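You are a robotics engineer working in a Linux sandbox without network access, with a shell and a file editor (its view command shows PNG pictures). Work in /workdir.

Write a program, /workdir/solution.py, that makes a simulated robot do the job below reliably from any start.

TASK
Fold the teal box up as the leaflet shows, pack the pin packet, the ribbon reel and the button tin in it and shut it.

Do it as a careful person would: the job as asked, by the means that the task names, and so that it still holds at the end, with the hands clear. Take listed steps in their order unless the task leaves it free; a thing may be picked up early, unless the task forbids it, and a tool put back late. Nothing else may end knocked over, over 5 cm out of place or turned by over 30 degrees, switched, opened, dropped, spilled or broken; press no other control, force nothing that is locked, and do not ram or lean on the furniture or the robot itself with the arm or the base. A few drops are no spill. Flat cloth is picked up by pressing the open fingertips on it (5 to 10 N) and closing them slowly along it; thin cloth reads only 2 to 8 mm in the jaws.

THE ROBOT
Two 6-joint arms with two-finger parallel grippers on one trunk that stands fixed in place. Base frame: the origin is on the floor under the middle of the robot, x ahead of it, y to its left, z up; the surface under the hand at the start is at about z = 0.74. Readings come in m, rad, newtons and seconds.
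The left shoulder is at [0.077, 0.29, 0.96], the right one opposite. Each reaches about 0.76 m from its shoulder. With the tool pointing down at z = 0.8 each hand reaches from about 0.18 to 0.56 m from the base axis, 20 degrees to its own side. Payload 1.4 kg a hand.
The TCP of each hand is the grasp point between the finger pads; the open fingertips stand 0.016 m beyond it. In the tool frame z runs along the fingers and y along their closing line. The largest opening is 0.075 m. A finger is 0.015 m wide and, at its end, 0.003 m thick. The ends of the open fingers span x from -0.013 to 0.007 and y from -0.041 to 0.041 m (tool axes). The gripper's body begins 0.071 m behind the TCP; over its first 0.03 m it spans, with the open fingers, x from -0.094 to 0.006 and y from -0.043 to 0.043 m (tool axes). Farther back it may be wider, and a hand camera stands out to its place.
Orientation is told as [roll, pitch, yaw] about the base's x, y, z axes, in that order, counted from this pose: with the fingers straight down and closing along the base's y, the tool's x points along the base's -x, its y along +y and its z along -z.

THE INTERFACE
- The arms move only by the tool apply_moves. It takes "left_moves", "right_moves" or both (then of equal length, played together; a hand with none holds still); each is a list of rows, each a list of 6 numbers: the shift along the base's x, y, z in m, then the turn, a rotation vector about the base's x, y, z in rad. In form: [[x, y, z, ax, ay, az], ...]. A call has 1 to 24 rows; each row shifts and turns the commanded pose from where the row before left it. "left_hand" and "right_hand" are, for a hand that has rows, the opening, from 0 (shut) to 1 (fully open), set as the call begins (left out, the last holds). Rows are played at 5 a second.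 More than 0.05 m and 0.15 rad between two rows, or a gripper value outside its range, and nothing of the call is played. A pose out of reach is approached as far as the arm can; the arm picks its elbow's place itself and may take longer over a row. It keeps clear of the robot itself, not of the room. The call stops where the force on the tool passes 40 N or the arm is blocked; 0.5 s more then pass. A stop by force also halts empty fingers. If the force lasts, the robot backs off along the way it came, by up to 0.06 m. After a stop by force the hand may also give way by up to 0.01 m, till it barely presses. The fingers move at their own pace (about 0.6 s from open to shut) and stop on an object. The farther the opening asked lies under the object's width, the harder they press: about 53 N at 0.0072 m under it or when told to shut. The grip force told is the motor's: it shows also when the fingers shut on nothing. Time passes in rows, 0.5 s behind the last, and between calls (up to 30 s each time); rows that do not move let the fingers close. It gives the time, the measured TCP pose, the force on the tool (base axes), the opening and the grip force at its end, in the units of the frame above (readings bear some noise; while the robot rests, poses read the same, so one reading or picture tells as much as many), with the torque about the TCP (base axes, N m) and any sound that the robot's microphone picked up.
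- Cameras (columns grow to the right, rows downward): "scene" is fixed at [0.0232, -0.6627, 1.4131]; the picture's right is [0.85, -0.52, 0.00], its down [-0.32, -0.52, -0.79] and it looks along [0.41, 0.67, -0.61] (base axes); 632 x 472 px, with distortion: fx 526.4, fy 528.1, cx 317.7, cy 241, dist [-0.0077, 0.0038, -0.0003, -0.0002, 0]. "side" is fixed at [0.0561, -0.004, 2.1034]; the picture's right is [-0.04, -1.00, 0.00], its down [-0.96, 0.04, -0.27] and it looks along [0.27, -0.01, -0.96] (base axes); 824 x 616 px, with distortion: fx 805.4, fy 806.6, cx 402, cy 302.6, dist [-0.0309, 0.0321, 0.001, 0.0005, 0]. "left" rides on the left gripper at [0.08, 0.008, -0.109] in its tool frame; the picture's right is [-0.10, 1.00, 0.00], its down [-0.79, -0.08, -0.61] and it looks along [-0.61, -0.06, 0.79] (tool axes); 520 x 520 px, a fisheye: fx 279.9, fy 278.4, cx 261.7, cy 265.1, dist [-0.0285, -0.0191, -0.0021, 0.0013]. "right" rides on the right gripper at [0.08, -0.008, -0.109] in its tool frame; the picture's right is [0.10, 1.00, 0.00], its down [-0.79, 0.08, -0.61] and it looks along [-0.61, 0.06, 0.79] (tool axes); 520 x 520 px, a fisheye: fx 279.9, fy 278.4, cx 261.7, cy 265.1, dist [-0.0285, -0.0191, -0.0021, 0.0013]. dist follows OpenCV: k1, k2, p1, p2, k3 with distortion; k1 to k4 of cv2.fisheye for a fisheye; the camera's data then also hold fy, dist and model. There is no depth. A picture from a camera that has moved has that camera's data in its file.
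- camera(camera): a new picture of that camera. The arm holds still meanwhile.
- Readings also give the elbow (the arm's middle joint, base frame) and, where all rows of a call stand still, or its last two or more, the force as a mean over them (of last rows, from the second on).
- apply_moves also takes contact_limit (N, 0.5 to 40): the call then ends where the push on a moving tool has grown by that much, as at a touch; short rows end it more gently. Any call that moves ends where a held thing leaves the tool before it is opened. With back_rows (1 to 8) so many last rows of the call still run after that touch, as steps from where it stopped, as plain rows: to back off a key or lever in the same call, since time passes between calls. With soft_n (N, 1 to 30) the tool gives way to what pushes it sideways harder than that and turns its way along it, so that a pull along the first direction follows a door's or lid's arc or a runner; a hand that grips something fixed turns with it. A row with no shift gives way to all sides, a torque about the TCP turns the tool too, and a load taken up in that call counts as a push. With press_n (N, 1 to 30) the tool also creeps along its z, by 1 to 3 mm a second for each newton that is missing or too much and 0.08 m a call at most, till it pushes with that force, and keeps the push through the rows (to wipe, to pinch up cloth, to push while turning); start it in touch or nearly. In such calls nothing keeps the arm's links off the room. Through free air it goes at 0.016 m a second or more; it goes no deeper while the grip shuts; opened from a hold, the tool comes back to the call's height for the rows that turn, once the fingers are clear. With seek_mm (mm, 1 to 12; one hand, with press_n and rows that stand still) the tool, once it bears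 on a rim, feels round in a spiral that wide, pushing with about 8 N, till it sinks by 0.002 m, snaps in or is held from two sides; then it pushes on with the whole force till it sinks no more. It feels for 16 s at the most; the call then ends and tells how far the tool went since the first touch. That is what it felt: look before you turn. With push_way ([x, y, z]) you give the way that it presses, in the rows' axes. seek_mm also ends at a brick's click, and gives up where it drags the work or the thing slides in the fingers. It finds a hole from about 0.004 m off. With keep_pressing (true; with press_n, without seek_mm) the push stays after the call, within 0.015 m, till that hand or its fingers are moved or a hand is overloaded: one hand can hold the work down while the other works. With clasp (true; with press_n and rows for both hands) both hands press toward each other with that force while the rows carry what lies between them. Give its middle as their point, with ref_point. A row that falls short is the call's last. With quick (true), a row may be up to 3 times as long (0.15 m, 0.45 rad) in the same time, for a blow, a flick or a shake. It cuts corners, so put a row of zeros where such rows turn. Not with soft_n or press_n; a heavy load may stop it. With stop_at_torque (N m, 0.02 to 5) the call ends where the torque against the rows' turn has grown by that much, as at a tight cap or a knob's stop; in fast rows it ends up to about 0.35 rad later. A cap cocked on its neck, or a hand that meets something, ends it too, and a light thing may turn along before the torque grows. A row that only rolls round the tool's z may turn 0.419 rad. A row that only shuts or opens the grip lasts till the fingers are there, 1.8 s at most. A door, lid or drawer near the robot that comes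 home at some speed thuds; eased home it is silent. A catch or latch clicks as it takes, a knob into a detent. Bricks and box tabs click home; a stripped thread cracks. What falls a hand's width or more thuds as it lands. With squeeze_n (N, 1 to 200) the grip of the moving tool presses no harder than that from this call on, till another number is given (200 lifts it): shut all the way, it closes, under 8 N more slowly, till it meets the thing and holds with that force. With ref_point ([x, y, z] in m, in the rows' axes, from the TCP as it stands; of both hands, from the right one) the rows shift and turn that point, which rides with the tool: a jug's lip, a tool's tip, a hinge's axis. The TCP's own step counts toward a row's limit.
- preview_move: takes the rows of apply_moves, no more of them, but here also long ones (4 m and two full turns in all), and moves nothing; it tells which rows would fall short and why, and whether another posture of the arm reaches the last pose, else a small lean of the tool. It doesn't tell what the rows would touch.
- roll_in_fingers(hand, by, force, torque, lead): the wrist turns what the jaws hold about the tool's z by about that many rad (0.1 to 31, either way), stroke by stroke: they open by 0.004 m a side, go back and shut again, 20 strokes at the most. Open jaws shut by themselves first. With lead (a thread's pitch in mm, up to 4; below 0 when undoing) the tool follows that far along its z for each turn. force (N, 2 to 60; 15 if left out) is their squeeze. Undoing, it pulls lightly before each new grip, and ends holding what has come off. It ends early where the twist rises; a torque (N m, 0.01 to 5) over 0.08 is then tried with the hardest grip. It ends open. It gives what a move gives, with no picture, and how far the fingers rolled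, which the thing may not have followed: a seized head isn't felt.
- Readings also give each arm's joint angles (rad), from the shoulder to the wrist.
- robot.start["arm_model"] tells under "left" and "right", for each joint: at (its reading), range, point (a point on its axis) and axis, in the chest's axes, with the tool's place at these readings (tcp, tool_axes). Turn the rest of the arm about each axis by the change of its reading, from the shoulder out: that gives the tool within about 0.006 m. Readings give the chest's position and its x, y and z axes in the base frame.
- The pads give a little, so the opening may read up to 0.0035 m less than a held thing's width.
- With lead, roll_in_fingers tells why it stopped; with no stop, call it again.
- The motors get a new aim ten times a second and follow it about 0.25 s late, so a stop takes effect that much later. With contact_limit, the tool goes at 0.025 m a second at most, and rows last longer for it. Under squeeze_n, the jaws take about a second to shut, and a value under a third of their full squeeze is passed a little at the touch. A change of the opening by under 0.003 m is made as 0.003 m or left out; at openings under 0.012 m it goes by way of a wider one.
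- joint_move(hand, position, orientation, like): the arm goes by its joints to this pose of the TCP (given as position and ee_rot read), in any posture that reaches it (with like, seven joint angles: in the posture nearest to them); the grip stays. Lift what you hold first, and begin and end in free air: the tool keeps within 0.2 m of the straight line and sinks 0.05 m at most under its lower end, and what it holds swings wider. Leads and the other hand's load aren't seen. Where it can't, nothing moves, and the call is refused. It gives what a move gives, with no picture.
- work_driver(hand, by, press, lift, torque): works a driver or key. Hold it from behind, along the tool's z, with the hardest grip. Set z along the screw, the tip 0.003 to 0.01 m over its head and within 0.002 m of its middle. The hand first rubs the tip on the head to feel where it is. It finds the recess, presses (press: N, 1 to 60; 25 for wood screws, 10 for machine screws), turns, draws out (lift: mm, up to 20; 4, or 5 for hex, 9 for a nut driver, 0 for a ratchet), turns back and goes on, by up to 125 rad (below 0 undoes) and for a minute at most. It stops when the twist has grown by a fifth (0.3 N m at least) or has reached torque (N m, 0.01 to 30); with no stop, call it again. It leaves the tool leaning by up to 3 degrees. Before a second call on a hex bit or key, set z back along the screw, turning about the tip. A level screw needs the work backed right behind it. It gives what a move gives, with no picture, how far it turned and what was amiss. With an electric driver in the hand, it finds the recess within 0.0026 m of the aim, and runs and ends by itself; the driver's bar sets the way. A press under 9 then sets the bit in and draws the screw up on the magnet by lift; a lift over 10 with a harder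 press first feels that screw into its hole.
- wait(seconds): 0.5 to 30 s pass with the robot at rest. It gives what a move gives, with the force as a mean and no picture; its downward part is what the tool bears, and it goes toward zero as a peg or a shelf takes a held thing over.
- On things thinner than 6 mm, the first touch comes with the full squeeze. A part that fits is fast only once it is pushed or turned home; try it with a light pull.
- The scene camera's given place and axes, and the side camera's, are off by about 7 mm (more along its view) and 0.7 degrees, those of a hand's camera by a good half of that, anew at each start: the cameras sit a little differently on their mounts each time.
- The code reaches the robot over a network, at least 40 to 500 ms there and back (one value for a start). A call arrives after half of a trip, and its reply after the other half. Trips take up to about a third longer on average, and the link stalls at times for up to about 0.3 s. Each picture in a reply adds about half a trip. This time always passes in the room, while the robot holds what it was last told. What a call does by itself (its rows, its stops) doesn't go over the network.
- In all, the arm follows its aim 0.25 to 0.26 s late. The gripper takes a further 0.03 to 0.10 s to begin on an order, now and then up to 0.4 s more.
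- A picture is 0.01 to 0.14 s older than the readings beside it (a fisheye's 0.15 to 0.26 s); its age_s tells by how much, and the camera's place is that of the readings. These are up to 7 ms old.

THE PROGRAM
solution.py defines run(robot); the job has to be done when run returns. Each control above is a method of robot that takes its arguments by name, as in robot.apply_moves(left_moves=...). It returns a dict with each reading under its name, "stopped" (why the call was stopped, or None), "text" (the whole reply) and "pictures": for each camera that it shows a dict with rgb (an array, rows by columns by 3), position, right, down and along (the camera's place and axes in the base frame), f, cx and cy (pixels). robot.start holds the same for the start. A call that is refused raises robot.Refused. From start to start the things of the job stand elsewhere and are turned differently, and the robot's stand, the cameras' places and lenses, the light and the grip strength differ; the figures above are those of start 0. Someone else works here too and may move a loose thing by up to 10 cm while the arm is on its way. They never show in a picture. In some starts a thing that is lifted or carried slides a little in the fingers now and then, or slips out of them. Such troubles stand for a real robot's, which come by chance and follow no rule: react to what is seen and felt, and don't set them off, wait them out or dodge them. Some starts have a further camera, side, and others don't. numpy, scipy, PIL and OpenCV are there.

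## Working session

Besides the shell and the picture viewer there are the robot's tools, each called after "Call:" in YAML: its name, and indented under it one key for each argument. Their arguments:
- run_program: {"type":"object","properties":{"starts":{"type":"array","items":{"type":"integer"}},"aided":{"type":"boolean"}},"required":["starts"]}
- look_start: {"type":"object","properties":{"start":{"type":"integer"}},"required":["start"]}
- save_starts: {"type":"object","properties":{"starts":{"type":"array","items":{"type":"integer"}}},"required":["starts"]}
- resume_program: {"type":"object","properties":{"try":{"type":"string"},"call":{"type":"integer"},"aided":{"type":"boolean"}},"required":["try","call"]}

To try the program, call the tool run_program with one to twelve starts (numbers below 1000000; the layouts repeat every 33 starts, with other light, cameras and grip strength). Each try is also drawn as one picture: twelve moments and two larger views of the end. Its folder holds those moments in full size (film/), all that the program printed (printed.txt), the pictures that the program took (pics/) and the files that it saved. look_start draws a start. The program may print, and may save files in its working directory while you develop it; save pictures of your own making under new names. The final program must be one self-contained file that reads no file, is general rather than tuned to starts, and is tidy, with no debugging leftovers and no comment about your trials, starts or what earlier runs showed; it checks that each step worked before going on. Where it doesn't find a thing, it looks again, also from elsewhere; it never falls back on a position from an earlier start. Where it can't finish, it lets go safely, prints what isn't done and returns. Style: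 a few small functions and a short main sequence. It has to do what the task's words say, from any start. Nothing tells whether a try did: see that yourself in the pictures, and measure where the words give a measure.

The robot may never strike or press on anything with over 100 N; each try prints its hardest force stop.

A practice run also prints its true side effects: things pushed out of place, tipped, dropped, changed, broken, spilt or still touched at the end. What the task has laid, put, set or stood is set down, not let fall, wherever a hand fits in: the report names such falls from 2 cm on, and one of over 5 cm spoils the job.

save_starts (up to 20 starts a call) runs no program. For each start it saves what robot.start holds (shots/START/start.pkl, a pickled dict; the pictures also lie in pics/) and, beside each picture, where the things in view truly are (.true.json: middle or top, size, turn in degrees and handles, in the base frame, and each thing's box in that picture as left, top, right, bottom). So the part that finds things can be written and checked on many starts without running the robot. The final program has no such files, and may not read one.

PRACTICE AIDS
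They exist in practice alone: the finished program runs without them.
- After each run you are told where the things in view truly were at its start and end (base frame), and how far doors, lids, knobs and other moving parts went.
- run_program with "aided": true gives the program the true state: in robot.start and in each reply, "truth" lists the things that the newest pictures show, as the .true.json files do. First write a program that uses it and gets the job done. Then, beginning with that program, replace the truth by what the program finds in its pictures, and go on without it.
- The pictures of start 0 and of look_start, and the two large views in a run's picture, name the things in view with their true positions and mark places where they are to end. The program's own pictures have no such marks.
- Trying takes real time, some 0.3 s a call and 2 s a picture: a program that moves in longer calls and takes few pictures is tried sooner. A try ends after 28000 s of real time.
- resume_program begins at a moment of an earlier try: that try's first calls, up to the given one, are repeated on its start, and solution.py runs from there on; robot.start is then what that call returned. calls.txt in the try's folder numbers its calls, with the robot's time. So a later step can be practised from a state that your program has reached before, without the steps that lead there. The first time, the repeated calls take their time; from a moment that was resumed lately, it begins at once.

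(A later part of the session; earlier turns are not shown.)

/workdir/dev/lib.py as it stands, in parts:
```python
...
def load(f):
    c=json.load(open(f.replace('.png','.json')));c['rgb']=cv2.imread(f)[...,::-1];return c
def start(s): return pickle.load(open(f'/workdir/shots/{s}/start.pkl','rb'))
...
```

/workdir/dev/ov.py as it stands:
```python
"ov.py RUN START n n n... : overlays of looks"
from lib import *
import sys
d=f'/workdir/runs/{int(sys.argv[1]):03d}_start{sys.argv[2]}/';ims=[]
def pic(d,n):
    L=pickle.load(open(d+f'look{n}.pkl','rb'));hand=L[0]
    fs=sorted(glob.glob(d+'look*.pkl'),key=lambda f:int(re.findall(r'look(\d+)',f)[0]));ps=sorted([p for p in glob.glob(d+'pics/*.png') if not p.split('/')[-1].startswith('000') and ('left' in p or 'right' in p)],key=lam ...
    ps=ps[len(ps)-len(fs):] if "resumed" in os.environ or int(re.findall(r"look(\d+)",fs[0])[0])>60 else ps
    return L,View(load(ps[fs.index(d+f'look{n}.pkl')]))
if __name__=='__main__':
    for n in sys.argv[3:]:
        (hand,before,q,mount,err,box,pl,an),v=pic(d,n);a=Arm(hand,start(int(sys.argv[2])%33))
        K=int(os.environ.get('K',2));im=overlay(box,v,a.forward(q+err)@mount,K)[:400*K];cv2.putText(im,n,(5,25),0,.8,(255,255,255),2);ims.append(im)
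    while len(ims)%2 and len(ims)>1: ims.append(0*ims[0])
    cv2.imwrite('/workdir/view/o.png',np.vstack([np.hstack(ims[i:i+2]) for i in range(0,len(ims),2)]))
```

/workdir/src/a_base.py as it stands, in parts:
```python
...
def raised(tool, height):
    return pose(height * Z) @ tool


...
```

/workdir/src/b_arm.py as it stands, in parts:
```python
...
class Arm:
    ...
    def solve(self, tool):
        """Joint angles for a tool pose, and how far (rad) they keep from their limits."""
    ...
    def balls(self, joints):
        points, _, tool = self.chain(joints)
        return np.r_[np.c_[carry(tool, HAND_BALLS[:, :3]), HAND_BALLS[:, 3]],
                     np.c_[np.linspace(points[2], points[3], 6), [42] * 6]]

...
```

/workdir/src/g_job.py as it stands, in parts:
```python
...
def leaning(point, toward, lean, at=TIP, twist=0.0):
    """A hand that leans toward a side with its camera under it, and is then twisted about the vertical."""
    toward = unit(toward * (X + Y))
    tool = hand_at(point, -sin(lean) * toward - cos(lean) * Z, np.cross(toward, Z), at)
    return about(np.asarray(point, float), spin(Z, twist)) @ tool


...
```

```bash
cd /workdir; cat dev/ls.sh dev/lg.sh dev/lf.sh; for s in 1 25; do grep mark runs/078_start$s/log.txt | tr '\n' ';'; echo; done; dev/ls.sh 078 1 | cut -c1-3000
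```

```text
#!/bin/bash
# ls.sh RUN START [from look no.]: one-line story of a run
grep -a '^L\|TROUB\|^mark\|FAILED\|heard' /workdir/runs/$1_start$2/log.txt | python3 -c "
import sys,re
last={};out=[];frm=int(sys.argv[1])
for l in sys.stdin:
    m=re.match(r'L(\d+) t\d+ (.) s([\d.]+) \[(.*?)\] d(\[.*?\]|-)([^|]*)(\|.*)?',l)
    if m:
        a=dict(re.findall(r'([A-Za-z]+)(-?\d+)',m[6]));ch=' '.join(k+v for k,v in a.items() if abs(int(v)-int(last.get(k,0)))>2);last=a;n=int(m[1])
        pl=[float(v) for v in m[4].split()];mv='' if 'pl0' in dir() and max(abs(x-y) for x,y in zip(pl,pl0))<14 else '@%d,%d,%d'%tuple(pl)
        if mv: pl0=pl
        if n>=frm: out.append(f\"{n}{m[2] if m[2]=='l' else ''}{' s'+m[3] if float(m[3])<.75 else ''}{mv} {ch} {(m[7] or '').strip()}\".strip())
    elif 'n' not in dir() or n>=frm: out.append('<'+l.strip().replace('TROUBLE ','').replace('a move was cut short: ','')[:(400 if 'FAILED' in l else 46)]+'>')
print('; '.join(out))
" ${3:-0}
#!/bin/bash
# lg.sh RUN START [grep pattern]
cut -c1-${W:-190} /workdir/runs/$1_start$2/log.txt | grep -a "${3:-.}" | sed 's/\. /  /g; s/\.\]/]/g; s/\[ */[/g; s/  */ /g; s/ \]/]/g'
#!/bin/bash
# lf.sh RUN START FROM TO: compact log of the front's steps
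W=200 /workdir/dev/lg.sh $1 $2 | awk -v a=$3 -v b=$4 '{n=$1; gsub(/[^0-9]/,"",n); if (n=="") n=m; m=n; if (n+0>=a && n+0<=b) print}' | grep -av "${5:-zzz}" | sed 's/LS[0-9]* //; s/RS[0-9]* //; s/LB[0-9]* *//; s/RB[0-9]* *//; s/LF\(8[89]\|9[0-5]\) //; s/RF\(8[89]\|9[0-5]\) *//; s/\(f\[[^]]*\]\) \[[0-9]* \(-[0-9]*\) -[0-9]*\]/\1 \2/; s/ r tip/ /; s/ off/ /' | cut -c1-130
mark survey: call 16 t33;mark fold_sides: call 127 t282;mark fold_ears: call 178 t427;mark fold_front: call 472 t984;mark fold_lid: call 621 t1292;mark pack: call 720 t1468;
mark survey: call 22 t48;mark fold_sides: call 140 t316;mark fold_ears: call 191 t468;mark fold_front: call 320 t766;mark fold_lid: call 460 t1076;
7@389,-99,-164; 10; 12l; 15l; <mark survey: call 16 t33>; 19; 29 RS19; 39 s0.71 RS40 | RS40/36; 47 RS60; 50; <out of reach>; 59@380,-350,-19; 66l; 70; 80 LS20; 91 LS31; 100 LS58; 111 LS84; 114; 127 RS85; <mark fold_sides: call 127 t282>; 129; 139 RB87; 144; 154 LB89; 156; 166 RF93; 168; 178 LF93; <mark fold_ears: call 178 t427>; 184; 194 Rim6 In8 | In8/15 Rim6/1; 205 Rim11 In14 | In14/26 Rim11/2; 216 Rim15 In19 | In19/34 Rim15/3; 229 Rim37 In42 | In42/37 Rim37/43; 231  | In42/37 Rim37/43; 241 F20 | In41/32 Rim36/48; 250 F42 | In43/32 Rim36/48; 254  | In43/32 Rim37/48; 277 s0.70 F68 Rim54 In63 LS87 RS93 | Rim54/78 In63/101 F68/90 RS93/88; 298 F89 Rim59 In69 | Rim59/78 In69/100; 319@366,-367,-22 Rim56 In66 | Rim56/79 In66/100; 340 Rim50 In59 | Rim50/78 In59/101; 347l F58 Rim54 In64 | Rim54/78 In64/101 F58/90; 350 F89 | Rim56/78 In66/101; 372@349,-401,-23 Rim52 In61 | Rim52/78 In61/101; 382  | Rim52/78 In61/101; 388@380,-350,-17  | Rim52/76 In61/102; 397l  | Rim53/76 In61/102; 401  | Rim53/76 In61/102; 426 F70 | Rim52/78 In61/101 F70/90; 448@374,-366,-17 F90 Rim48 In56 | Rim48/79 In56/100; <[468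] heard: click, click>; 472 Rim81 In99; <mark fold_front: call 472 t984>; 481; 488@398,-165,-180; 494l; 498; 510 LW11; 521 LW39; 529 LW63; 540 LW96; 544; 554 RW24; 565 RW47; 576 RW94; 581; 592 s0.70 Fl27; 600 Fl64; 602 s0.71; 611 B23 LW92; 615; 621 B47; <mark fold_lid: call 621 t1292>; 644l F89; 652l; 676 s0.62  | B46/38; 685 B32; 703 s0.72; 711; 720l; <mark pack: call 720 t1468>; 722l RS90; 728; 731 B91 Lid15 Fl65; 737 Fl100 | Fl100/123; 749 s0.56@414,-108,-180 B24 Lid93 Fl28 | Fl28/72 Lid93/56 B24/53; <FAILED the lid does not stay shut>
```

```bash
cd /workdir; for s in 1 4 9 17 25 30; do echo $s $(grep -a heard runs/078_start$s/log.txt | tr '\n' ' '); done; dev/lf.sh 078 1 266 278 ' stroke '; echo; dev/lf.sh 078 1 288 298 ' stroke '; echo; dev/lf.sh 078 1 460 472 ' stroke '
```

```text
1 [468] heard: click, click
4
9
17 [275] heard: click, click
25 [316] heard: click, click
30
 m266 insist [0 -57 38] [0 2 4] g31 f[1 -1 6] -343 F91 Rim53 In59 LF96 RF96
 m267 insist [-0 -59 25] [-0 2 -3] g28 f[0 -2 5] -343 F89 Rim76 In61 
 m268 insist [-1 -62 21] [-1 3 -2] g21 f[0 -2 6] -343 F90 Rim86 In69 
 m269 roll_front [-0 -68 20] [-0 5 1] g9 f[2 -0 11] -342 F90 Rim70 In110 
 m270 roll_front [-0 -74 20] [-0 -0 1] g9 f[-1 9 9] -342 F90 Rim71 In110 
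 m271 roll_front [-1 -84 16] [-1 -6 -3] g19 f[0 10 5] -347 F90 Rim75 In106 
 m272 roll_front [-3 -89 3] [-3 -11 -14] g19 f[0 7 5] -352 F90 Rim78 In102 
 m273 roll_front [-3 -90 3] [-3 -12 -14] g19 f[1 10 16] -352 F90 Rim78 In102 
 m274 roll_front [2 -75 21] [2 -2 1] g30 f[-0 -0 -0] -352 F90 Rim78 In101 
 m275 roll_front [0 -66 22] [0 -0 -0] g75 f[2 -1 -1] -352 F90 Rim78 In101 
 m276 roll_front [0 -66 94] [0 -0 -1] g75 f[-0 -0 -1] -352 F90 Rim78 In101 
L277 t610 r s0.70 [377 -349 -21] d[6.4 3.5 1] F68 Rim54 In63 | Rim54/78 In63/101 F68/90 RS93/88
 m278 roll_front [-1 -64 60] [-1 0 -0] g75 f[0 0 2] -352 F90 Rim78 In101 

 m288 insist [-1 -66 23] [-1 -4 -5] g28 f[0 -0 2] -350 F90 Rim78 In101 
 m289 insist [-1 -67 21] [-1 -2 -2] g22 f[-0 -3 2] -350 F90 Rim77 In102 
 m290 roll_front [-1 -72 21] [-1 2 2] g9 f[1 -1 12] -349 F90 Rim75 In106 
 m291 roll_front [-1 -77 21] [-1 -3 2] g9 f[1 8 10] -349 F90 Rim75 In105 
 m292 roll_front [-1 -89 17] [-1 -11 -2] g19 f[0 8 3] -354 F90 Rim78 In102 
 m293 roll_front [-4 -91 3] [-4 -13 -14] g19 f[1 7 6] -357 F90 Rim79 In101 
 m294 roll_front [-4 -92 2] [-4 -14 -15] g19 f[1 10 16] -357 F90 Rim79 In101 
 m295 roll_front [2 -75 20] [2 -2 -0] g30 f[-0 -1 -1] -357 F90 Rim78 In100 
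 m296 roll_front [-1 -65 22] [-1 0 -0] g74 f[0 0 -1] -357 F90 Rim78 In100 
 m297 roll_front [-1 -65 96] [-1 1 1] g74 f[-0 -0 -1] -357 F89 Rim78 In100 
L298 t659 r s0.91 [374 -356 -21] d[5.7 1.4 0.7] F89 Rim59 In69 | Rim59/78 In69/100

 m460 insist [-0 -57 56] [-0 1 2] g50 f[1 -5 0] -366 F91 Rim78 In100 
 m461 insist [1 -59 41] [1 0 1] g33 f[2 -3 -0] -365 F90 Rim78 In100 
 m462 insist [0 -61 28] [0 -1 -6] g33 f[0 -2 1] -366 F90 Rim78 In100 
 m463 insist [0 -63 26] [0 -2 -3] g28 f[0 -1 2] -366 F90 Rim78 In100 
 m464 insist [-0 -66 19] [-0 -1 -3] g21 f[1 -2 2] -366 F90 Rim78 In101 
 m465 roll_front [0 -72 19] [0 1 0] g9 f[-2 -2 8] -365 F90 Rim76 In105 
 m466 roll_front [1 -78 19] [1 -4 0] g9 f[-1 8 7] -365 F90 Rim76 In104 
 m467 roll_front [0 -86 17] [0 -8 -2] g19 f[-1 10 5] -368 F90 Rim78 In103 
[468] heard: click, click
 m468 roll_front [-2 -95 3] [-2 -17 -14] g19 f[-0 6 5] -376 F90 Rim80 In100 
 m469 roll_front [-2 -75 18] [-2 -2 -2] g30 f[1 -1 -0] -376 F89 Rim80 In99 
 m470 roll_front [-3 -66 21] [-3 -0 -1] g75 f[0 -0 -0] -376 F89 Rim80 In99 
 m471 roll_front [2 -66 96] [2 -0 1] g75 f[0 0 0] -376 F89 Rim80 In99 
L472 t984 r s0.92 [371 -376 -17] d[3.5 -0 0.1] F90 Rim81 In99 
mark fold_front: call 472 t984
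```

```bash
cd /workdir; dev/ls.sh 078 17 170| cut -c1-1500;  dev/ls.sh 078 9 170| cut -c1-1500; dev/ls.sh 078 30 170| cut -c1-1800
```

```text
174 RF88; 176; 186 LF94; <mark fold_ears: call 186 t422>; 190  | LF95/91; 200 In13; 211 Rim8 In9 | In9/24 Rim8/3 LF95/91; <the outer finger has missed the edge>; 224 F7 Rim12 In15 RS76 | In15/34 Rim12/7 F7/0 RS76/82; 235 Rim37 In45 | In45/35 Rim37/47 RS77/82; 244 s0.72 F19 Rim34 In40 LF89 | In40/30 Rim34/47 RS77/81; 253 F44 | In40/30 Rim35/47; 257  | In40/30 Rim34/47; <[275] heard: click, click>; 279 F90 Rim69 In81 LS89 RS89 | Rim69/80 In81/99; 299@390,-378,-16 Rim55 In65 | Rim55/80 In65/99; 320  | Rim56/80 In66/99; 327l  | Rim57/80 In66/99; 331  | Rim57/80 In66/99; 353 Rim53 In62 | Rim53/80 In62/99; 377@377,-392,-16 Rim56 In66 | Rim56/80 In66/98; 399 Rim51 In60 | Rim51/81 In60/98; 421 Rim58 In68 | Rim58/82 In68/96; 442 Rim54 In63 | Rim54/83 In63/96; <FAILED the front wall's tabs do not catch>
172@367,-398,-25 LF-12 LB-12 RB80; 175; 185 LB90; 187; 197 RF94; 200 s0.59; 210 LF93; <mark fold_ears: call 210 t488>; 215  | LF95/91; 225 s0.74 Rim3 In7 | In7/13 LF95/91; 235 In18 | LF95/91; 247 Rim10 In12 | In12/27 Rim10/3; <the outer finger has missed the edge>; 260 Rim14 In18 | In18/33 Rim14/5; 273 Rim36 In43 | In43/37 Rim36/43; 282 F18 | In41/33 Rim37/48; 292 F27 | In42/33 Rim37/48; 301 F43 | In43/33 Rim37/48; 304  | In43/33 Rim37/48; 327 F89 Rim45 In52 RS87 | Rim45/77 In52/102 LF95/90; 350 Rim59 In69 | Rim59/78 In69/101 LF95/90; 371 Rim50 In59 | Rim50/79 In59/100 LF95/90; 393  | Rim52/78 In60/100 LF95/90; 415@368,-415,-24  | Rim50/78 In59/100 LF95/90; 437  | Rim50/78 In59/101 LF95/90; <FAILED the front wall's tabs do not catch>
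173 LB91; 175; 185 RF91; 190; 200 LF93; <mark fold_ears: call 200 t419>; 204; 214 Rim5 In7 | In7/13 Rim5/1; 224 Rim10 In12 | In12/24 Rim10/2; 235 Rim3 In27; 244 F-3 Rim31 In39 | In39/57 Rim31/12; 253 F11 | In40/57 Rim33/13; 262 F25 Rim30 In35 LF86 | In35/57 Rim30/13; 271 F36 Rim33 In41 | In41/57 Rim33/13; 275  | In41/57 Rim32/13; 299 F51 Rim48 In58 | In58/70 Rim48/31; 322  | In59/71 Rim49/32; 346  | In60/72 Rim50/33; 370  | In59/72 Rim49/33; 396@366,-372,-19  | In60/72 Rim50/33; 422  | In59/72 Rim49/33; 450  | In59/73 Rim49/33; <FAILED the front wall's tabs do not catch>
```

```bash
cd /workdir; dev/lf.sh 078 30 224 244 ' stroke '; echo; dev/lf.sh 078 17 224 235 ' stroke '; echo;  dev/lf.sh 078 1 216 229 ' stroke '
```

```text
L224 t457 r s0.85 [369 -349 -20] d[2 3.5 0.5] Rim10 In12 | In12/24 Rim10/2
 m227 level [-18 -135 1] [-2 -2 -1] g75 f[0 -3 13] -352 Rim2 In24 
 m228 catch_edge [-18 -135 1] [-2 -2 -1] g75 f[-0 -3 24] -352 Rim2 In24 
 m229 catch_edge [-18 -131 1] [-2 2 -2] g66 f[1 -0 24] -352 Rim2 In24 
 m230 catch_edge [-19 -129 0] [-3 1 -2] g65 f[0 -6 25] -352 Rim2 In25 
 m231 catch_edge [-19 -129 1] [-3 -1 -1] g65 f[1 -6 25] -352 Rim2 In26 
 m232 lift_edge [-18 -116 14] [-2 4 -4] g53 f[-1 -5 28] -352 Rim16 In64 
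L235 t476 r s0.87 [369 -349 -20] d[2.1 3.3 0.6] Rim3 In27 
 m238 level [-18 -129 1] [-2 1 -1] g74 f[1 -2 10] -352 Rim3 In29 
 m239 close_in [-18 -131 1] [-2 -0 -1] g74 f[-3 2 22] -352 Rim3 In29 
 m240 close_in [-18 -120 1] [-2 3 -1] g54 f[-0 -3 20] -352 Rim9 In48 
 m241 lift_edge [-18 -100 6] [-2 15 -11] g23 f[-2 -4 25] -352 Rim29 In114 
L244 t494 r s0.87 [369 -349 -20] d[1.7 3.4 0.6] F-3 Rim31 In39 | In39/57 Rim31/12

L224 t480 r s0.84 [402 -355 -16] d[11 6.6 1.5] F7 Rim12 In15 | In15/34 Rim12/7 F7/0 RS76/82
 m227 level [-20 -129 1] [-4 2 -7] g75 f[0 -1 6] -362 Rim7 In34 RF87
 m228 level [-20 -127 5] [-4 4 -3] g75 f[-1 -3 20] -362 Rim7 In34 RF87
 m229 level [-20 -127 6] [-4 4 -2] g75 f[-1 -2 17] -362 Rim7 In34 RF87
 m230 close_in [-20 -127 6] [-4 4 -2] g75 f[0 -4 23] -362 Rim7 In34 RF87
 m231 close_in [-20 -115 5] [-4 9 -2] g51 f[1 -6 23] -362 Rim14 In55 RF87
 m232 lift_edge [-16 -95 18] [0 14 -3] g23 f[-1 -2 28] -362 Rim96 In56 RF87
L235 t498 r s0.83 [402 -356 -16] d[11 5.9 1.6] Rim37 In45 RF87 | In45/35 Rim37/47 RS77/82

L216 t492 r s0.89 [377 -347 -21] d[2.3 -1.1 -0.2] Rim15 In19 | In19/34 Rim15/3
 m219 level [-17 -127 1] [-1 2 -0] g74 f[1 -2 11] -346 Rim3 In34 
 m220 close_in [-17 -127 0] [-1 2 -1] g75 f[1 -2 20] -346 Rim3 In34 
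 m221 close_in [-17 -118 0] [-1 3 -1] g57 f[-0 -3 19] -346 Rim7 In50 
 m222 erect_rim [-17 -108 2] [-1 0 -1] g37 f[1 -5 24] -346 Rim16 In74 
 m223 erect_rim [-17 -109 3] [-1 -1 -2] g27 f[-0 -4 21] -346 Rim58 In49 
 m224 erect_rim [-17 -108 5] [-1 -3 -2] g26 f[-1 -5 28] -346 Rim68 In48 
 m225 erect_rim [-18 -104 6] [-2 -5 -3] g21 f[-1 -7 25] -346 Rim77 In51 
L229 t521 r s0.84 [378 -347 -21] d[2.5 -1 -0.1] Rim37 In42 | In42/37 Rim37/43
```

```bash
cd /workdir; dev/ls.sh 078 4 | cut -c1-1500; dev/ls.sh 078 9 | cut -c1-900; W=200 dev/lg.sh 078 1 '^\[5[0-9]\]'
```

```text
7@332,-18,-183; 10; 15l; 19l; <mark survey: call 22 t41>; 26 s0.74; 39 LS21; 50 s0.67 LS41 | LS41/36; 58 s0.74 LS66; 64@376,-253,-134; 68; 74@379,-351,-17; 82l; 86; 98 RS14; 109 RS24; 120@358,-345,-21 RS39 | RS39/36; 128 RS61; 139 RS85; 143 RS82; 155 LS88 LF-11 LB-11; <mark fold_sides: call 155 t336>; 158; 168 RB88; 171; 181 LB91; 183; 193 RF93; <the right hand has no room for a step>; <the right hand has no room for a step>; <the right hand has no room for a step>; <FAILED the left front ear does not stay folded>
7@431,-216,-97; 10; 14l@435,-239,-101; 18l; <mark survey: call 20 t38>; 24; 38 LS22; 49 LS33; 57 LS61; 63@372,-391,-24; 72l; 76; 88 RS12 | RS12/8; 99 RS15; 110@349,-391,-30 RS23; 121 RS37 | RS37/33; 129 RS61; 140 RS83; 146; 158 LS87 | LB0/-11 LF0/-11; <mark fold_sides: call 158 t327>; 162 RS83 | LB0/-11; 172@367,-398,-25 LF-12 LB-12 RB80; 175; 185 LB90; 187; 197 RF94; 200 s0.59; 210 LF93; <mark fold_ears: call 210 t488>; 215  | LF95/91; 225 s0.74 Rim3 In7 | In7/13 LF95/91; 235 In18 | LF95/91; 247 Rim10 In12 | In12/27 Rim10/3; <the outer finger has missed the edge>; 260 Rim14 In18 | In18/33 Rim14/5; 273 Rim36 In43 | In43/37 Rim36/43; 282 F18 | In41/33 Rim37/48; 292 F27 | In42/33 Rim37/48; 301 F43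 | In43/33 Rim37/48; 304  | In43/33 Rim37/48; 327 F89 Rim45 In52 RS87 | Rim45/77 In52/102 LF95/90; 350 Rim59 In69 | Rim59/78 In69/101 LF95/90; 371 Rim50 In59 | Rim50/79 In59/100 LF95/90; 393  | Ri
[55] right hand out of reach, approached as far as the arm can: row 1 (row 1: the arm can't take that pose from this posture; short by 0.0 m and 0.052 rad)
```

```bash
cd /workdir; W=215 dev/lg.sh 078 1 | awk '/mark pack/{f=1} f' | sed 's/F89 Rim[0-9]* In[0-9]* //; s/LS[0-9]* //; s/RS[0-9]* //; s/[LR][FB][0-9]* *//g' | cut -c1-150
```

```text
mark pack: call 720 t1468
L722 t1472 l s0.91 [396 -168 -181] d[0.8 -0.7 0.4] B31 Fl62 LW90 RW94 
 m723 step l tip[6 -23 22] off[3 -5 -5] g75 f[1 -1 16] [395 -167 179] B32 Fl64 
L728 t1482 r s0.85 [396 -166 -181] d[1.5 0.7 0.3] F91 Rim81 In99 B32 Fl62 LW90 RW96 
 m729 raise_lid r tip[24 234 128] off[1 0 -1] g75 f[-0 1 1] [395 -167 179] Fl64 RW93
 m730 raise_lid r tip[5 26 162] off[5 1 -6] g75 f[0 1 2] [395 -167 179] Lid16 Fl64 LW90 RW93
L731 t1490 r s0.83 [397 -166 -180] d[2.3 0.9 0.7] F91 Rim81 In99 B91 Lid15 Fl65 LW90 RW94 
 m732 tuck_in r tip[5 28 158] off[5 -4 -3] g56 f[2 -1 2] [395 -167 179] Lid20 Fl77 LW90 RW93
 m733 tuck_in r tip[5 32 154] off[5 -1 -4] g48 f[-1 -1 2] [395 -167 179] Lid20 Fl103 LW90 RW93
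 m734 tuck_in r tip[6 33 151] off[6 -3 -4] g42 f[-1 -1 4] [395 -167 179] Lid21 Fl119 LW90 RW93
 m735 tuck_in r tip[6 36 153] off[6 -0 -1] g37 f[1 1 10] [395 -167 179] Lid18 Fl123 LW90 RW93
 m736 tuck_in r tip[6 33 153] off[6 -3 -1] g37 f[3 1 7] [395 -167 179] Lid18 Fl123 LW90 RW93
L737 t1498 r s0.80 [398 -166 -180] d[3.4 1.3 0.9] F90 Rim81 In99 B91 Lid17 Fl100 LW90 RW94 | Fl100/123
 m738 let_go l tip[8 -19 25] off[-1 1 3] g75 f[1 -3 6] [395 -167 179] Lid18 Fl123 LW90 RW93
 m739 let_go l tip[4 -38 40] off[-5 -1 -0] g75 f[-1 1 -1] [395 -166 179] Lid18 Fl123 LW90 RW93
 m740 let_go l tip[1 -35 94] off[-8 2 9] g75 f[-0 -0 -1] [395 -166 179] Lid18 Fl123 LW90 RW93
 m743 tuck_in r tip[-0 -45 48] off[-0 -6 -3] g37 f[2 2 3] [401 -163 176] Lid85 Fl121 LW90 RW93
 m744 tuck_in r tip[-1 -43 48] off[-1 1 -3] g46 f[-2 -0 4] [402 -163 176] Lid88 Fl110 LW90 RW93
 m745 tuck_in r tip[-2 -45 48] off[-2 6 -4] g57 f[-2 -1 4] [405 -155 179] Lid91 Fl105 LW90 RW93
 m746 tuck_in r tip[-0 -39 60] off[-0 14 8] g60 f[-2 -1 9] [404 -153 180] Lid92 Fl105 LW90 RW92
 m747 tuck_in r tip[1 -37 60] off[1 16 11] g60 f[-2 -4 23] [403 -154 -180] Lid92 Fl105 LW90 RW92
 m748 tuck_in r tip[-1 -54 180] off[-1 -1 1] g75 f[1 0 -1] [410 -108 179] Lid56 Fl72 LW90 RW91
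L749 t1524 r s0.56 [414 -108 -180] d[4.4 -0.4 1.1] F90 Rim81 In99 B24 Lid93 Fl28 LW90 RW94 | Fl28/72 Lid93/56 B24/53
FAILED the lid does not stay shut
```

```bash
cd /workdir; W=215 dev/lg.sh 078 25 | awk '/mark fold_lid/{f=1} f' | sed 's/F89 Rim[0-9]* In[0-9]* //; s/LS[0-9]* //; s/RS[0-9]* //; s/[LR][FBW][0-9]* *//g' | cut -c1-190|head -30; echo; W=215 dev/lg.sh 078 1 | awk '/mark fold_lid/{f=1} /mark pack/{f=0} f' | sed 's/F89 Rim[0-9]* In[0-9]* //; s/LS[0-9]* //; s/RS[0-9]* //; s/[LR][FBW][0-9]* *//g' | cut -c1-110
```

```text
mark fold_lid: call 460 t1076
 m461 let_go l tip[4 -7 6] off[-2 2 5] g75 f[2 -3 1] [401 -174 -180] B44 Fl57 
 m462 let_go l tip[8 -30 13] off[2 -4 -6] g75 f[-2 1 -1] [399 -172 -180] Fl57 
 m463 let_go l tip[-2 -25 70] off[-7 1 6] g75 f[-0 -0 -0] [399 -172 -180] Fl57 
 m464 let_go l tip[-1 -26 72] off[0 -1 2] g75 f[1 -0 -1] [399 -172 -180] Fl57 
 m465 let_go l tip[-3 -46 85] off[-1 -3 -2] g75 f[-1 2 -0] [399 -172 -180] Fl57 
 m466 let_go l tip[-10 -40 137] off[-8 3 5] g75 f[0 0 0] [399 -172 -180] Fl57 
 m476 pick_up r tip[-322 -111 99] off[-1 -0 3] g75 f[-3 -1 -1] [391 -159 -171] B42 
 TROUBLE a pose is out of the right hand's reach
 TROUBLE the pin packet is out of reach
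 TROUBLE the pin packet is out of reach
 TROUBLE the pin packet is out of reach
 TROUBLE the pin packet is out of reach
FAILED the pin packet could not be packed

mark fold_lid: call 621 t1292
 m622 let_go l tip[-1 -7 6] off[-4 1 4] g75 f[1 -1 3] [393 -171 179] B45 Fl64 
 m623 let_go l tip[4 -24 9] off[2 2 -10] g75 f[-1 2 -1] [392 -168 179] Lid4 Fl64 
 m624 let_go l tip[1 -23 60] off[-2 3 -4] g75 f[-0 -1 0] [392 -167 179] Lid4 Fl64 
 m635 pick_up l tip[8 -472 33] off[2 2 -3] g64 f[-0 -0 1] [392 -167 179] B44 Lid4 Fl64 
 m637 pick_up l tip[6 -474 9] off[1 0 -1] g64 f[-1 1 2] [392 -167 179] B44 Lid4 Fl64 
 m638 pick_up l tip[6 -474 9] off[0 0 -1] g41 f[1 -0 2] [392 -167 179] B44 Lid4 Fl64 
 m639 put_in l tip[1 -474 65] off[-5 -0 1] g41 f[-0 1 -1] [392 -167 179] B44 Lid4 Fl64 
L644 t1331 l s0.85 [394 -169 -181] d[1.8 -2 0.2] B46 Fl62 
 m648 set_down l tip[38 8 4] off[2 -2 -1] g41 f[2 -4 8] [392 -167 179] B44 Fl64 
 m649 set_down l tip[39 8 3] off[3 -2 -2] g49 f[2 -3 6] [392 -167 179] B44 Fl64 
 m650 set_down l tip[37 14 84] off[-2 6 7] g49 f[-1 -0 -0] [392 -167 179] B44 
 m651 set_down l tip[38 12 133] off[-1 4 5] g75 f[1 -2 0] [392 -167 179] B44 Lid4 Fl64 
L652 t1345 l s0.94 [393 -169 -181] d[0.7 -2.1 0.4] B46 Fl62 
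 m664 pick_up r tip[22 -403 27] off[4 2 -9] g72 f[-1 0 1] [392 -167 179] 
 m668 pick_up r tip[17 -405 14] off[-1 0 3] g72 f[0 -1 3] [392 -167 179] 
 m669 pick_up r tip[16 -407 14] off[-2 -2 3] g49 f[2 1 5] [392 -167 179] 
 m670 put_in r tip[16 -405 65] off[-2 1 1] g49 f[0 -0 -0] [392 -167 179] 
L676 t1390 r s0.62 [393 -166 -180] d[0.7 0.7 0.6] F90 Rim81 In99 B46 Fl62 | B46/38
 m681 set_down r tip[-30 37 6] off[2 2 1] g48 f[1 2 8] [392 -167 179] B26 
 m682 set_down r tip[-28 36 6] off[4 1 1] g57 f[2 1 8] [394 -167 179] B25 
 m683 set_down r tip[-37 35 87] off[-10 -1 6] g58 f[1 -0 -2] [394 -167 179] B31 
 m684 set_down r tip[-32 37 136] off[-4 0 5] g75 f[0 0 -1] [394 -167 179] B31 
L685 t1409 r s0.90 [394 -166 -180] d[-0.2 1.4 0.6] B32 Fl62 
 m691 pick_up r tip[61 -329 34] off[1 3 -2] g71 f[0 -1 0] [394 -167 179] 
 m695 pick_up r tip[60 -329 11] off[1 3 1] g71 f[-0 1 6] [394 -167 179] 
 m696 pick_up r tip[58 -331 11] off[-2 1 1] g48 f[2 3 3] [394 -167 179] 
 m697 put_in r tip[57 -333 64] off[-3 -1 0] g48 f[0 1 -1] [394 -167 179] 
L703 t1440 r s0.72 [395 -166 -180] d[0.9 1.3 0.5] B32 Fl62 
 m707 set_down r tip[-26 -28 5] off[4 2 1] g48 f[2 1 9] [394 -167 179] B31 
 m708 set_down r tip[-23 -29 6] off[7 1 1] g56 f[3 1 9] [395 -167 179] B32 
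 m709 set_down r tip[-28 -32 85] off[-4 -3 4] g56 f[1 -0 -0] [395 -167 179] B32 
 m710 set_down r tip[-23 -29 133] off[0 -1 2] g75 f[1 -0 -0] [395 -167 179] B32 
L711 t1453 r s0.85 [396 -165 -181] d[0.7 1.7 0.5] B32 Fl62 
L720 t1468 l s0.90 [396 -166 -181] d[1.1 0.8 0.4] F90 Rim81 In99 B30 Fl62 
```

```bash
cd /workdir; ls runs/078_start1/film; ls runs/078_start1/pics | tail -8; python3 - <<'E'
import cv2,glob,numpy as np
p=sorted(glob.glob('/workdir/runs/078_start1/pics/*.png'))[-5:]
cv2.imwrite('/workdir/view/o.png',np.hstack([cv2.imread(f) for f in p[1:]]))
E
```

```text
00_0s.png
01_45s.png
02_113s.png
03_159s.png
04_224s.png
05_367s.png
06_509s.png
07_791s.png
08_926s.png
09_1082s.png
10_1340s.png
11_1525s.png
787_right.json
787_right.png
790_right.json
790_right.png
797_right.json
797_right.png
809_right.json
809_right.png
```

View /workdir/view/o.png

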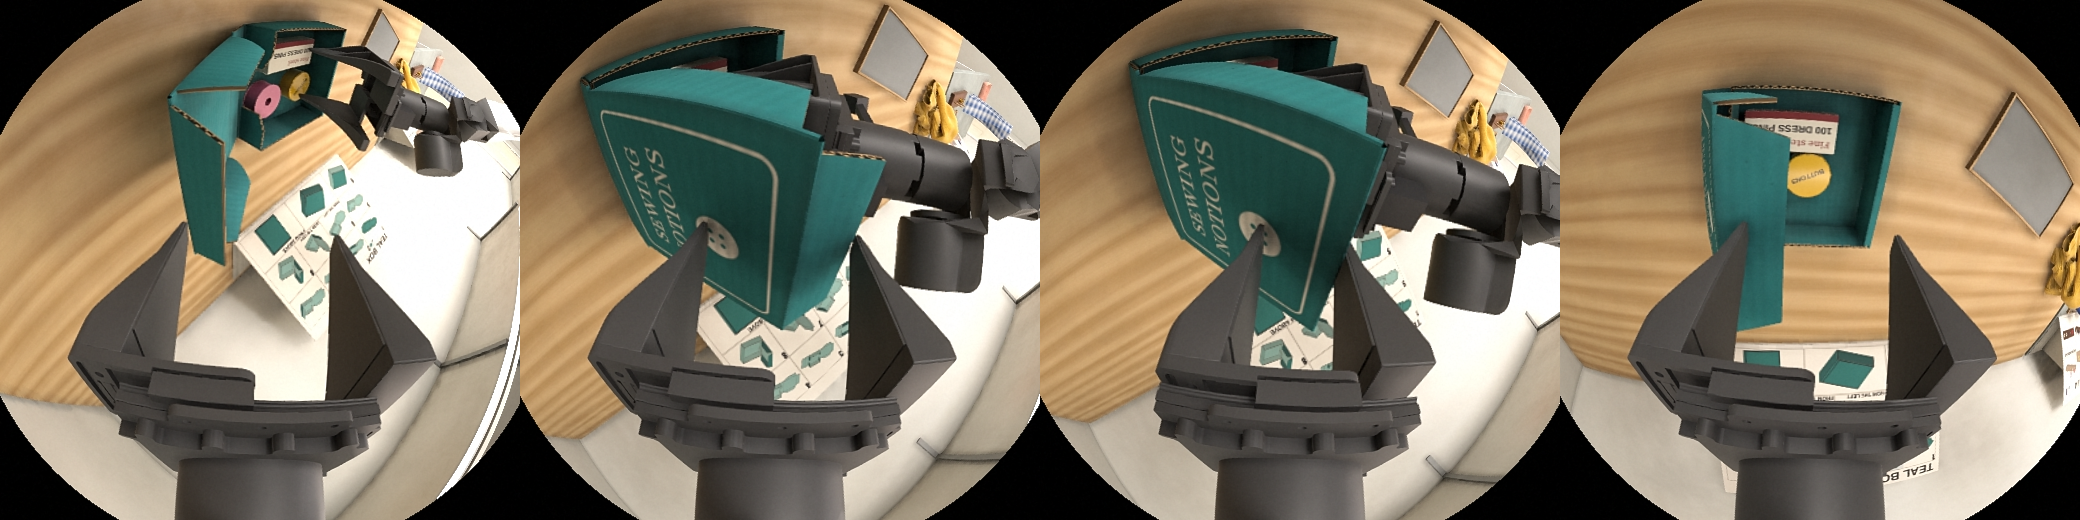

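```bash
cd /workdir; cat src/e_see.py; cat dev/reg.py
```

```text
# ---------------------------------------------------------------- seeing the box

def border_points(name, spacing=4.0):
    """Points round a panel in its own frame, the outward normals there, and which lie on cut edges."""
    outline, points, normals = OUTLINES[name], [], []
    for a, b in zip(outline, np.roll(outline, -1, 0)):
        length = np.linalg.norm(b - a)
        if length > 6:
            along, count = (b - a) / length, int(length / spacing)
            points += [a + along * (1.5 + (length - 3) * (k + 0.5) / count) for k in range(count)]
            normals += [(along[1], -along[0])] * count
    points, cut = np.pad(points, ((0, 0), (0, 1))), np.ones(len(points), bool)
    for other in HINGES:
        if name in (other, PANELS[other][0]):
            x, y, _ = (points if other == name else carry(inverse(JOINTS[other]), points)).T
            root = OUTLINES[other][np.abs(OUTLINES[other][:, 1]) < 0.1, 0]
            cut &= (np.abs(y) > 0.1) | (x < root.min()) | (x > root.max())
    return points, np.pad(normals, ((0, 0), (0, 1))), cut


def solid(name):
    """The planes that bound a panel in its own frame, as outward normals and offsets, and which of them are teal."""
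    corners = np.pad(cv2.convexHull(OUTLINES[name].astype(np.float32))[:, 0].astype(float), ((0, 0), (0, 1)))
    ends, (points, _, cut) = np.roll(corners, -1, 0), BORDERS[name]
    out = np.cross(unit(ends - corners), Z)
    nearest = np.linalg.norm(points - (corners + ends)[:, None] / 2, axis=-1).argmin(1)
    return np.r_[out, [Z, -Z]], np.r_[(corners * out).sum(1), CARD / 2, CARD / 2], np.r_[~cut[nearest], True, True]


BORDERS = {name: border_points(name) for name in PANELS}
SOLIDS = {name: solid(name) for name in PANELS}


def outline_points(box):
    return np.concatenate([carry(frame, BORDERS[name][0]) for name, frame in box.panels().items()])


def first_hit(frames, eye, rays):
    """How near the box is first met along each ray (1 at the ray's end, 0 for never), and whether it is teal there."""
    nearness, teal = np.zeros(rays.shape[:-1]), np.zeros(rays.shape[:-1], bool)
    for name, frame in frames.items():
        normals, offsets, faces = SOLIDS[name]
        outside = normals @ carry(inverse(frame), eye) - offsets
        crossings, toward = np.inner((-normals / outside[:, None]) @ frame[:3, :3].T, rays), outside > 0
        entry = crossings[toward].min(0)
        hit = entry > np.maximum(crossings[~toward].max(0), nearness)
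        nearness[hit], teal[hit] = entry[hit], faces[toward][crossings[toward][:, hit].argmin(0)]
    return nearness, teal


def box_edges(box, view, camera):
    """Where teal should end in a picture: the panel, the place in it, the pixel and the way out of the teal."""
    frames, eye, parts = box.panels(), camera[:3, 3], []
    for index, (name, frame) in enumerate(frames.items()):
        points, out, _ = BORDERS[name]
        parts += [[np.full(len(points), index), points + face, carry(frame, points + face), np.cross(Z, out) @ frame[:3, :3].T]
                  for face in (CARD / 2 * Z, -CARD / 2 * Z)]
    panel, local, world, along = map(np.concatenate, zip(*parts))
    length = np.linalg.norm(world - eye, axis=1)
    aside = unit(np.cross(along, world - eye)) * length[:, None] / view.lens["f"]
    nearness, teal = first_hit(frames, eye, world - eye + np.multiply.outer([-0.01, 0.01], aside))
    keep = (teal[0] != teal[1]) & ((nearness.max(0) - 1) * length < 6)
    panel, local, world, along, way = (part[keep] for part in (panel, local, world, along, (2 * teal[0, :, None] - 1) * aside))
    nearness, teal = first_hit(frames, eye, world - eye + np.array([-1.5 * way, 1.2 * way, 2.2 * unit(way), 4 * unit(way)]))
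    keep = teal[0] & ~teal[1] & ((nearness[1:].min(0) > 0) | ~teal[2:].any(0))
    pixels, normals = view.across(world, along, camera)
    normals *= np.sign(((view.project(world + way, camera) - pixels) * normals).sum(1))[:, None]
    keep &= (pixels > 3).all(1) & (pixels < np.array(view.rgb.shape[1::-1]) - 4).all(1) & (view.sample(view.blind, pixels) == 0)
    return panel[keep], local[keep], pixels[keep], normals[keep]


def teal_ends(view, pixels, normals, reach):
    """For each pixel, how far along its normal the teal ends, and whether it does so within reach."""
    offsets = np.arange(-reach - 2, reach + 2.1, 0.5)
    line = pixels[:, None] + normals[:, None] * offsets[:, None]
    teal, red = view.sample(view.teal, line), view.sample(view.colour[..., 0], line)
    drop = teal[:, :-8] - np.minimum(teal[:, 8:], teal[:, 6:-2])
    border = (teal[:, :-8] > 0.16) & (drop > 0.13) & (view.sample(view.blind, line[:, 4:-4]) == 0)
    rise = np.minimum((red[:, 5:-3] - red[:, 3:-5]) / (red[:, 4:-4] + 100), 0.5)
    offset, height = peaks(rise * border * (1 - 0.4 * (offsets[4:-4] / reach) ** 2), offsets[4:-4])
    return offset, height > 0.025


def agreement(box, view, camera):
    """For each panel, how many of its edge points the picture bears out, and how many it does not."""
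    panel, _, pixels, normals = box_edges(box, view, camera)
    found = teal_ends(view, pixels, normals, 1.5)[1]
    return np.array([np.bincount(panel[which], minlength=len(PANELS)) for which in (found, ~found)])


def table_points(middle, half, cell, height):
    steps = np.arange(-half, half + 0.1, cell)
    return np.stack(np.broadcast_arrays(middle[0] + steps[:, None], middle[1] + steps, height), -1)


def search_box(box, view, camera, reach, yaws, cell=3.0):
    """The place, within reach and among these turns, where the box's outline covers the most teal."""
    half, middle = 258.0, carry(box.frame(), MIDDLE)
    points = table_points(middle, half + reach, cell, TABLE + CARD)
    seen = view.sample(view.card, view.project(points, camera)) * (points[..., 0] < TABLE_FAR)
    eye, best = camera[:3, 3], (-np.inf, box)
    for yaw in yaws:
        trial = centred(box, middle, box.place[2] + yaw)
        mask = np.zeros((int(2 * half / cell) + 1,) * 2, np.uint8)
        for name, frame in trial.panels().items():
            rays = carry(frame, np.pad(OUTLINES[name], ((0, 0), (0, 1)))) - eye
            shadow = eye + rays * ((TABLE + CARD - eye[2]) / np.minimum(rays[:, 2], -20))[:, None]
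            cv2.fillPoly(mask, [np.round(16 * (shadow - middle + half)[:, 1::-1] / cell).astype(np.int32)], 1, shift=4)
        scores = cv2.matchTemplate(seen.astype(np.float32), mask.astype(np.float32), cv2.TM_CCORR)
        shift = cell * np.array(np.unravel_index(scores.argmax(), scores.shape)) - reach
        if scores.max() > best[0]:
            best = scores.max(), box.moved(trial.place + np.r_[shift, 0])
    return best[1]


def state_of(error, box):
    return np.r_[error, box.place, [box.angles[name] for name in HINGES]]


def box_of(state):
    return Box(state[6:9], dict(zip(HINGES, state[9:])))


def fit_state(state, prior, spreads, view, camera_at, reaches, ignored=()):
    """Fit the arm's errors, the box's place and its hinges to a picture; also gives what the picture alone says."""
    def misses(trial):
        frames = np.array(list(box_of(trial).panels().values()))[panel]
        world = np.einsum("kij,kj->ki", frames[:, :3, :3], local) + frames[:, :3, 3]
        return ((view.project(world, camera_at(trial[:6])) - found) * normals).sum(1)

    for reach in reaches:
        panel, local, pixels, normals = box_edges(box_of(state), view, camera_at(state[:6]))
        offset, good = teal_ends(view, pixels, normals, reach)
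        good &= ~np.isin(np.array(list(PANELS))[panel], ignored)
        panel, local, normals = panel[good], local[good], normals[good]
        found = pixels[good] + normals * offset[good, None]
        miss = misses(state)
        slope = np.array([(misses(state + 1e-4 * e) - miss) / 1e-4 if e @ spreads else 0 * miss
                          for e in np.eye(len(state))]).T
        miss, trial = miss + slope @ (prior - state), state
        for scale in np.maximum(reach * np.array([0.6, 0.4, 0.3, 0.2, 0.15, 0.15]), 0.7):
            weight = 1 / (1 + ((miss + slope @ (trial - prior)) / scale) ** 2) ** 2 / max(1.5, scale) ** 2
            stiffness, pull = slope.T @ (weight[:, None] * slope), -slope.T @ (weight * miss)
            trial = prior + spreads ** 2 * np.linalg.solve(np.eye(len(state)) + stiffness * spreads ** 2, pull)
        state = trial
    return state, stiffness, pull + stiffness @ prior


def fold_choices(box, name, near):
    """Other angles for a hinge; the three of the front wall are tried together, and only near what is expected."""
    if name not in ROLLED:
        return [{name: angle} for angle in range(-32 if "ear" in name else 0, 128, 4)]
    front, curl = box.angles["front"], box.angles["rim"] + box.angles["inner"]
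    fronts, curls = (range(-20, 21, 4), range(-50, 51, 5)) if near else (range(-90, 91, 6), range(-180, 181, 8))
    return [{"front": front + a, "rim": share * (curl + b), "inner": (1 - share) * (curl + b)}
            for a in fronts for b in curls for share, most in ((0.1, 70), (0.46, 185))
            if -3 < front + a < 94 and -3 < curl + b < most and (curl + b < 125 or front + a > 80)]


def coverage(box, view, camera):
    """How many more teal pixels than others the box covers in a picture."""
    mask = np.zeros(view.card.shape, np.uint8)
    for name, frame in box.panels().items():
        cv2.fillPoly(mask, [np.round(8 * view.project(carry(frame, BORDERS[name][0]), camera)).astype(np.int32)], 1, shift=3)
    return view.card[mask > 0].sum()


def review_folds(box, view, camera, unsure):
    """Try other angles for the hinges that are unsure, and for those whose panels the picture belies."""
    def merit(choice):
        change = sum(abs(angle - box.angles[name]) for name, angle in choice.items())
        return coverage(box.bent(choice), view, camera) / 15 - 0.08 * change

    def verdict(choice):
        agreed, refuted = agreement(box.bent(choice), view, camera).sum(1)
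        return merit(choice) + agreed - refuted, agreed

    belied = [name for name, agreed, refuted in zip(PANELS, *agreement(box, view, camera))
              if refuted > max(8, agreed) and name in HINGES and name not in ("rim", *unsure)]
    worked = [name for name in unsure if name not in ROLLED[1:]]
    for name, expected in [(name, True) for name in worked] + [(name, False) for name in ["front"] * ("front" in unsure) + belied]:
        choice = max(sorted(fold_choices(box, name, expected), key=merit)[-40:], key=verdict)
        better, borne_out = np.subtract(verdict(choice), verdict({}))
        if better > 0 and (expected or (better > 20 and borne_out > 6)):
            box = box.bent(choice)
    return box


def see_box(box, view, camera_at, error, error_spread, unsure):
    """Match the box to a picture; unsure are the hinges that have just been worked."""
    ignored = [name for name in HINGES if set(lineage(name)) & set(unsure)]
    prior, spreads = state_of(error, box), np.r_[error_spread, 30, 30, 10, [0] * len(HINGES)]
    state = fit_state(prior, prior, spreads, view, camera_at, (24, 14, 8, 5, 3), ignored)[0]
    agreed, refuted = agreement(box_of(state), view, camera_at(state[:6])).sum(1)
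    if agreed > 0.6 * refuted:
        state[9:] = prior[9:] = state_of(error, review_folds(box_of(state), view, camera_at(state[:6]), unsure))[9:]
    spreads[9:] = [6 if name in unsure else 2.5 * (abs(angle) > 4) for name, angle in zip(HINGES, state[9:])]
    state, stiffness, pull = fit_state(state, prior, spreads, view, camera_at, (5, 3, 2, 2))
    agreed, refuted = agreement(box_of(state), view, camera_at(state[:6])).sum(1)
    return agreed / (agreed + refuted + 15), prior[9:], spreads[9:], stiffness, pull
"replay looks: reg.py [pattern] [front]"
import sys
pat=sys.argv[1];mode=sys.argv[2] if len(sys.argv)>2 else 'all';sys.argv=['x','73','26']
from ov import *
from multiprocessing import Pool
def one(f):
    d=os.path.dirname(f)+'/';n=int(re.findall(r'look(\d+)',f)[0]);s=int(re.findall(r'start(\d+)',f)[0])
    try: (hand,before,q,mount,err,box,pl,an),v=pic(d,n)
    except Exception as e: return None
    b0,un,bias,doubt=before
    if un and isinstance(un[0],dict): un=list(un[0]) if 'front' not in un[0] and 'rim' not in un[0] else ROLLED
    if mode=='front' and 'rim' not in un: return None
    if mode=='lid' and not (set(un)&set(RAISED)): return None
    if mode=='unsure' and not un: return None
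    a=Arm(hand,start(s%33));own=np.arange(6)+6*HANDS.index(hand)
    if mode=='front':
        b0=b0.bent({k:an[k] for k in an if k not in ROLLED})
        if abs(b0.angles['front']-an.get('front',0))>15: b0=b0.bent({'front':an['front']-8})
        c=an.get('rim',0)+an.get('inner',0)
        if abs(curl_of(b0)-c)>40: b0=b0.bent({'rim':.4*(c+20),'inner':.6*(c+20)})
    sc,ang,sp,K,p=see_box(b0,v,lambda e:a.forward(q+e)@mount,bias[own],np.sqrt(np.diag(doubt)[own]+PLAY**2),un)
    if sc<.5: return f'{d[14:]}{n} score {sc:.2f}'
    S=np.r_[np.sqrt(np.diag(doubt)[own]+PLAY**2),30,30,10,sp];m=np.r_[bias[own],box.place,ang]
    x=m+S**2*np.linalg.solve(np.eye(len(m))+K*S**2,p-K@m);g=dict(zip(HINGES,x[9:]))
    for t in (g,an):
        if 'rim' in t and 'inner' in t: t['inner']+=t['rim'];t['rim']=0
    bad=' '.join(f'{SH[k]}{g[k]:.0f}/{an[k]:.0f}' for k in an if abs(an[k]-g[k])>(8 if k=='inner' else 5))
    return f'{d[14:]}{n} s{sc:.2f} {bad}' if bad else ''
with Pool(2) as P: R=[r for r in P.map(one,sorted(glob.glob(f'/workdir/runs/{pat}/look*.pkl'))) if r is not None]
print(len(R),'looks');print('\n'.join(r for r in R if r))
```

```bash
cd /workdir/dev; python3 - <<'E'
from lib import *
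TR=pickle.load(open('/workdir/dev/trays.pkl','rb'))
R=[]
for S in range(33):
    R.append((max(min(np.linalg.norm(TR[S][n][0][:2]-[60,y]) for y in (300,-300)) for n in SIZES).round(),S,[TR[S][n][0][:2].round().astype(int).tolist() for n in SIZES],TR[S][PACKET][1]))
for r in sorted(R)[::-1][:8]: print(r)
a=Arm('right',start(0))
for lean in (35,42,47,51,53,56):
    out=[]
    for up in (0,55,85):
        r=next(r for r in range(800,300,-1) if a.solve(raised(leaning(np.array([60+r,-300,758.]),-X,lean,PAD),up))[1]>0);out.append(r)
    b=a.balls(a.solve(leaning(np.array([60+out[0],-300,758.]),-X,lean,PAD))[0])
    print(lean,out,(b[:,2]-b[:,3]).min()-740, (b[-6:,[0,2]]-[60,740]).round().tolist())
E
```

```text
(np.float64(700.0), 25, [[715, -60], [699, 14], [697, 90]], -169.0)
(np.float64(596.0), 7, [[490, 178], [565, 177], [640, 161]], 88.0)
(np.float64(586.0), 22, [[551, 129], [592, 192], [644, 247]], 146.0)
(np.float64(582.0), 10, [[637, 275], [633, 200], [615, 125]], -4.0)
(np.float64(581.0), 5, [[603, 94], [598, 170], [608, 245]], -177.0)
(np.float64(578.0), 27, [[505, 200], [554, 143], [593, 77]], 40.0)
(np.float64(557.0), 30, [[608, 198], [547, 243], [495, 298]], -127.0)
(np.float64(552.0), 28, [[474, 100], [533, 148], [600, 184]], 128.0)
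35 [641, 635, 629] 22.824499503886273 [[281.0, 259.0], [332.0, 257.0], [382.0, 254.0], [432.0, 251.0], [483.0, 248.0], [533.0, 245.0]]
42 [668, 664, 659] 21.8776801477012 [[282.0, 254.0], [332.0, 249.0], [382.0, 245.0], [433.0, 240.0], [483.0, 235.0], [533.0, 231.0]]
47 [686, 683, 679] 15.9607898351029 [[283.0, 248.0], [333.0, 242.0], [383.0, 236.0], [433.0, 230.0], [483.0, 224.0], [533.0, 218.0]]
51 [700, 698, 695] 5.5684004328081755 [[283.0, 240.0], [333.0, 233.0], [383.0, 227.0], [433.0, 220.0], [483.0, 213.0], [533.0, 207.0]]
53 [706, 705, 702] 0.34058109327997954 [[283.0, 238.0], [333.0, 231.0], [383.0, 223.0], [433.0, 216.0], [483.0, 208.0], [533.0, 201.0]]
56 [715, 715, 712] -7.522775112199156 [[284.0, 233.0], [334.0, 225.0], [383.0, 216.0], [433.0, 208.0], [483.0, 200.0], [533.0, 192.0]]
```

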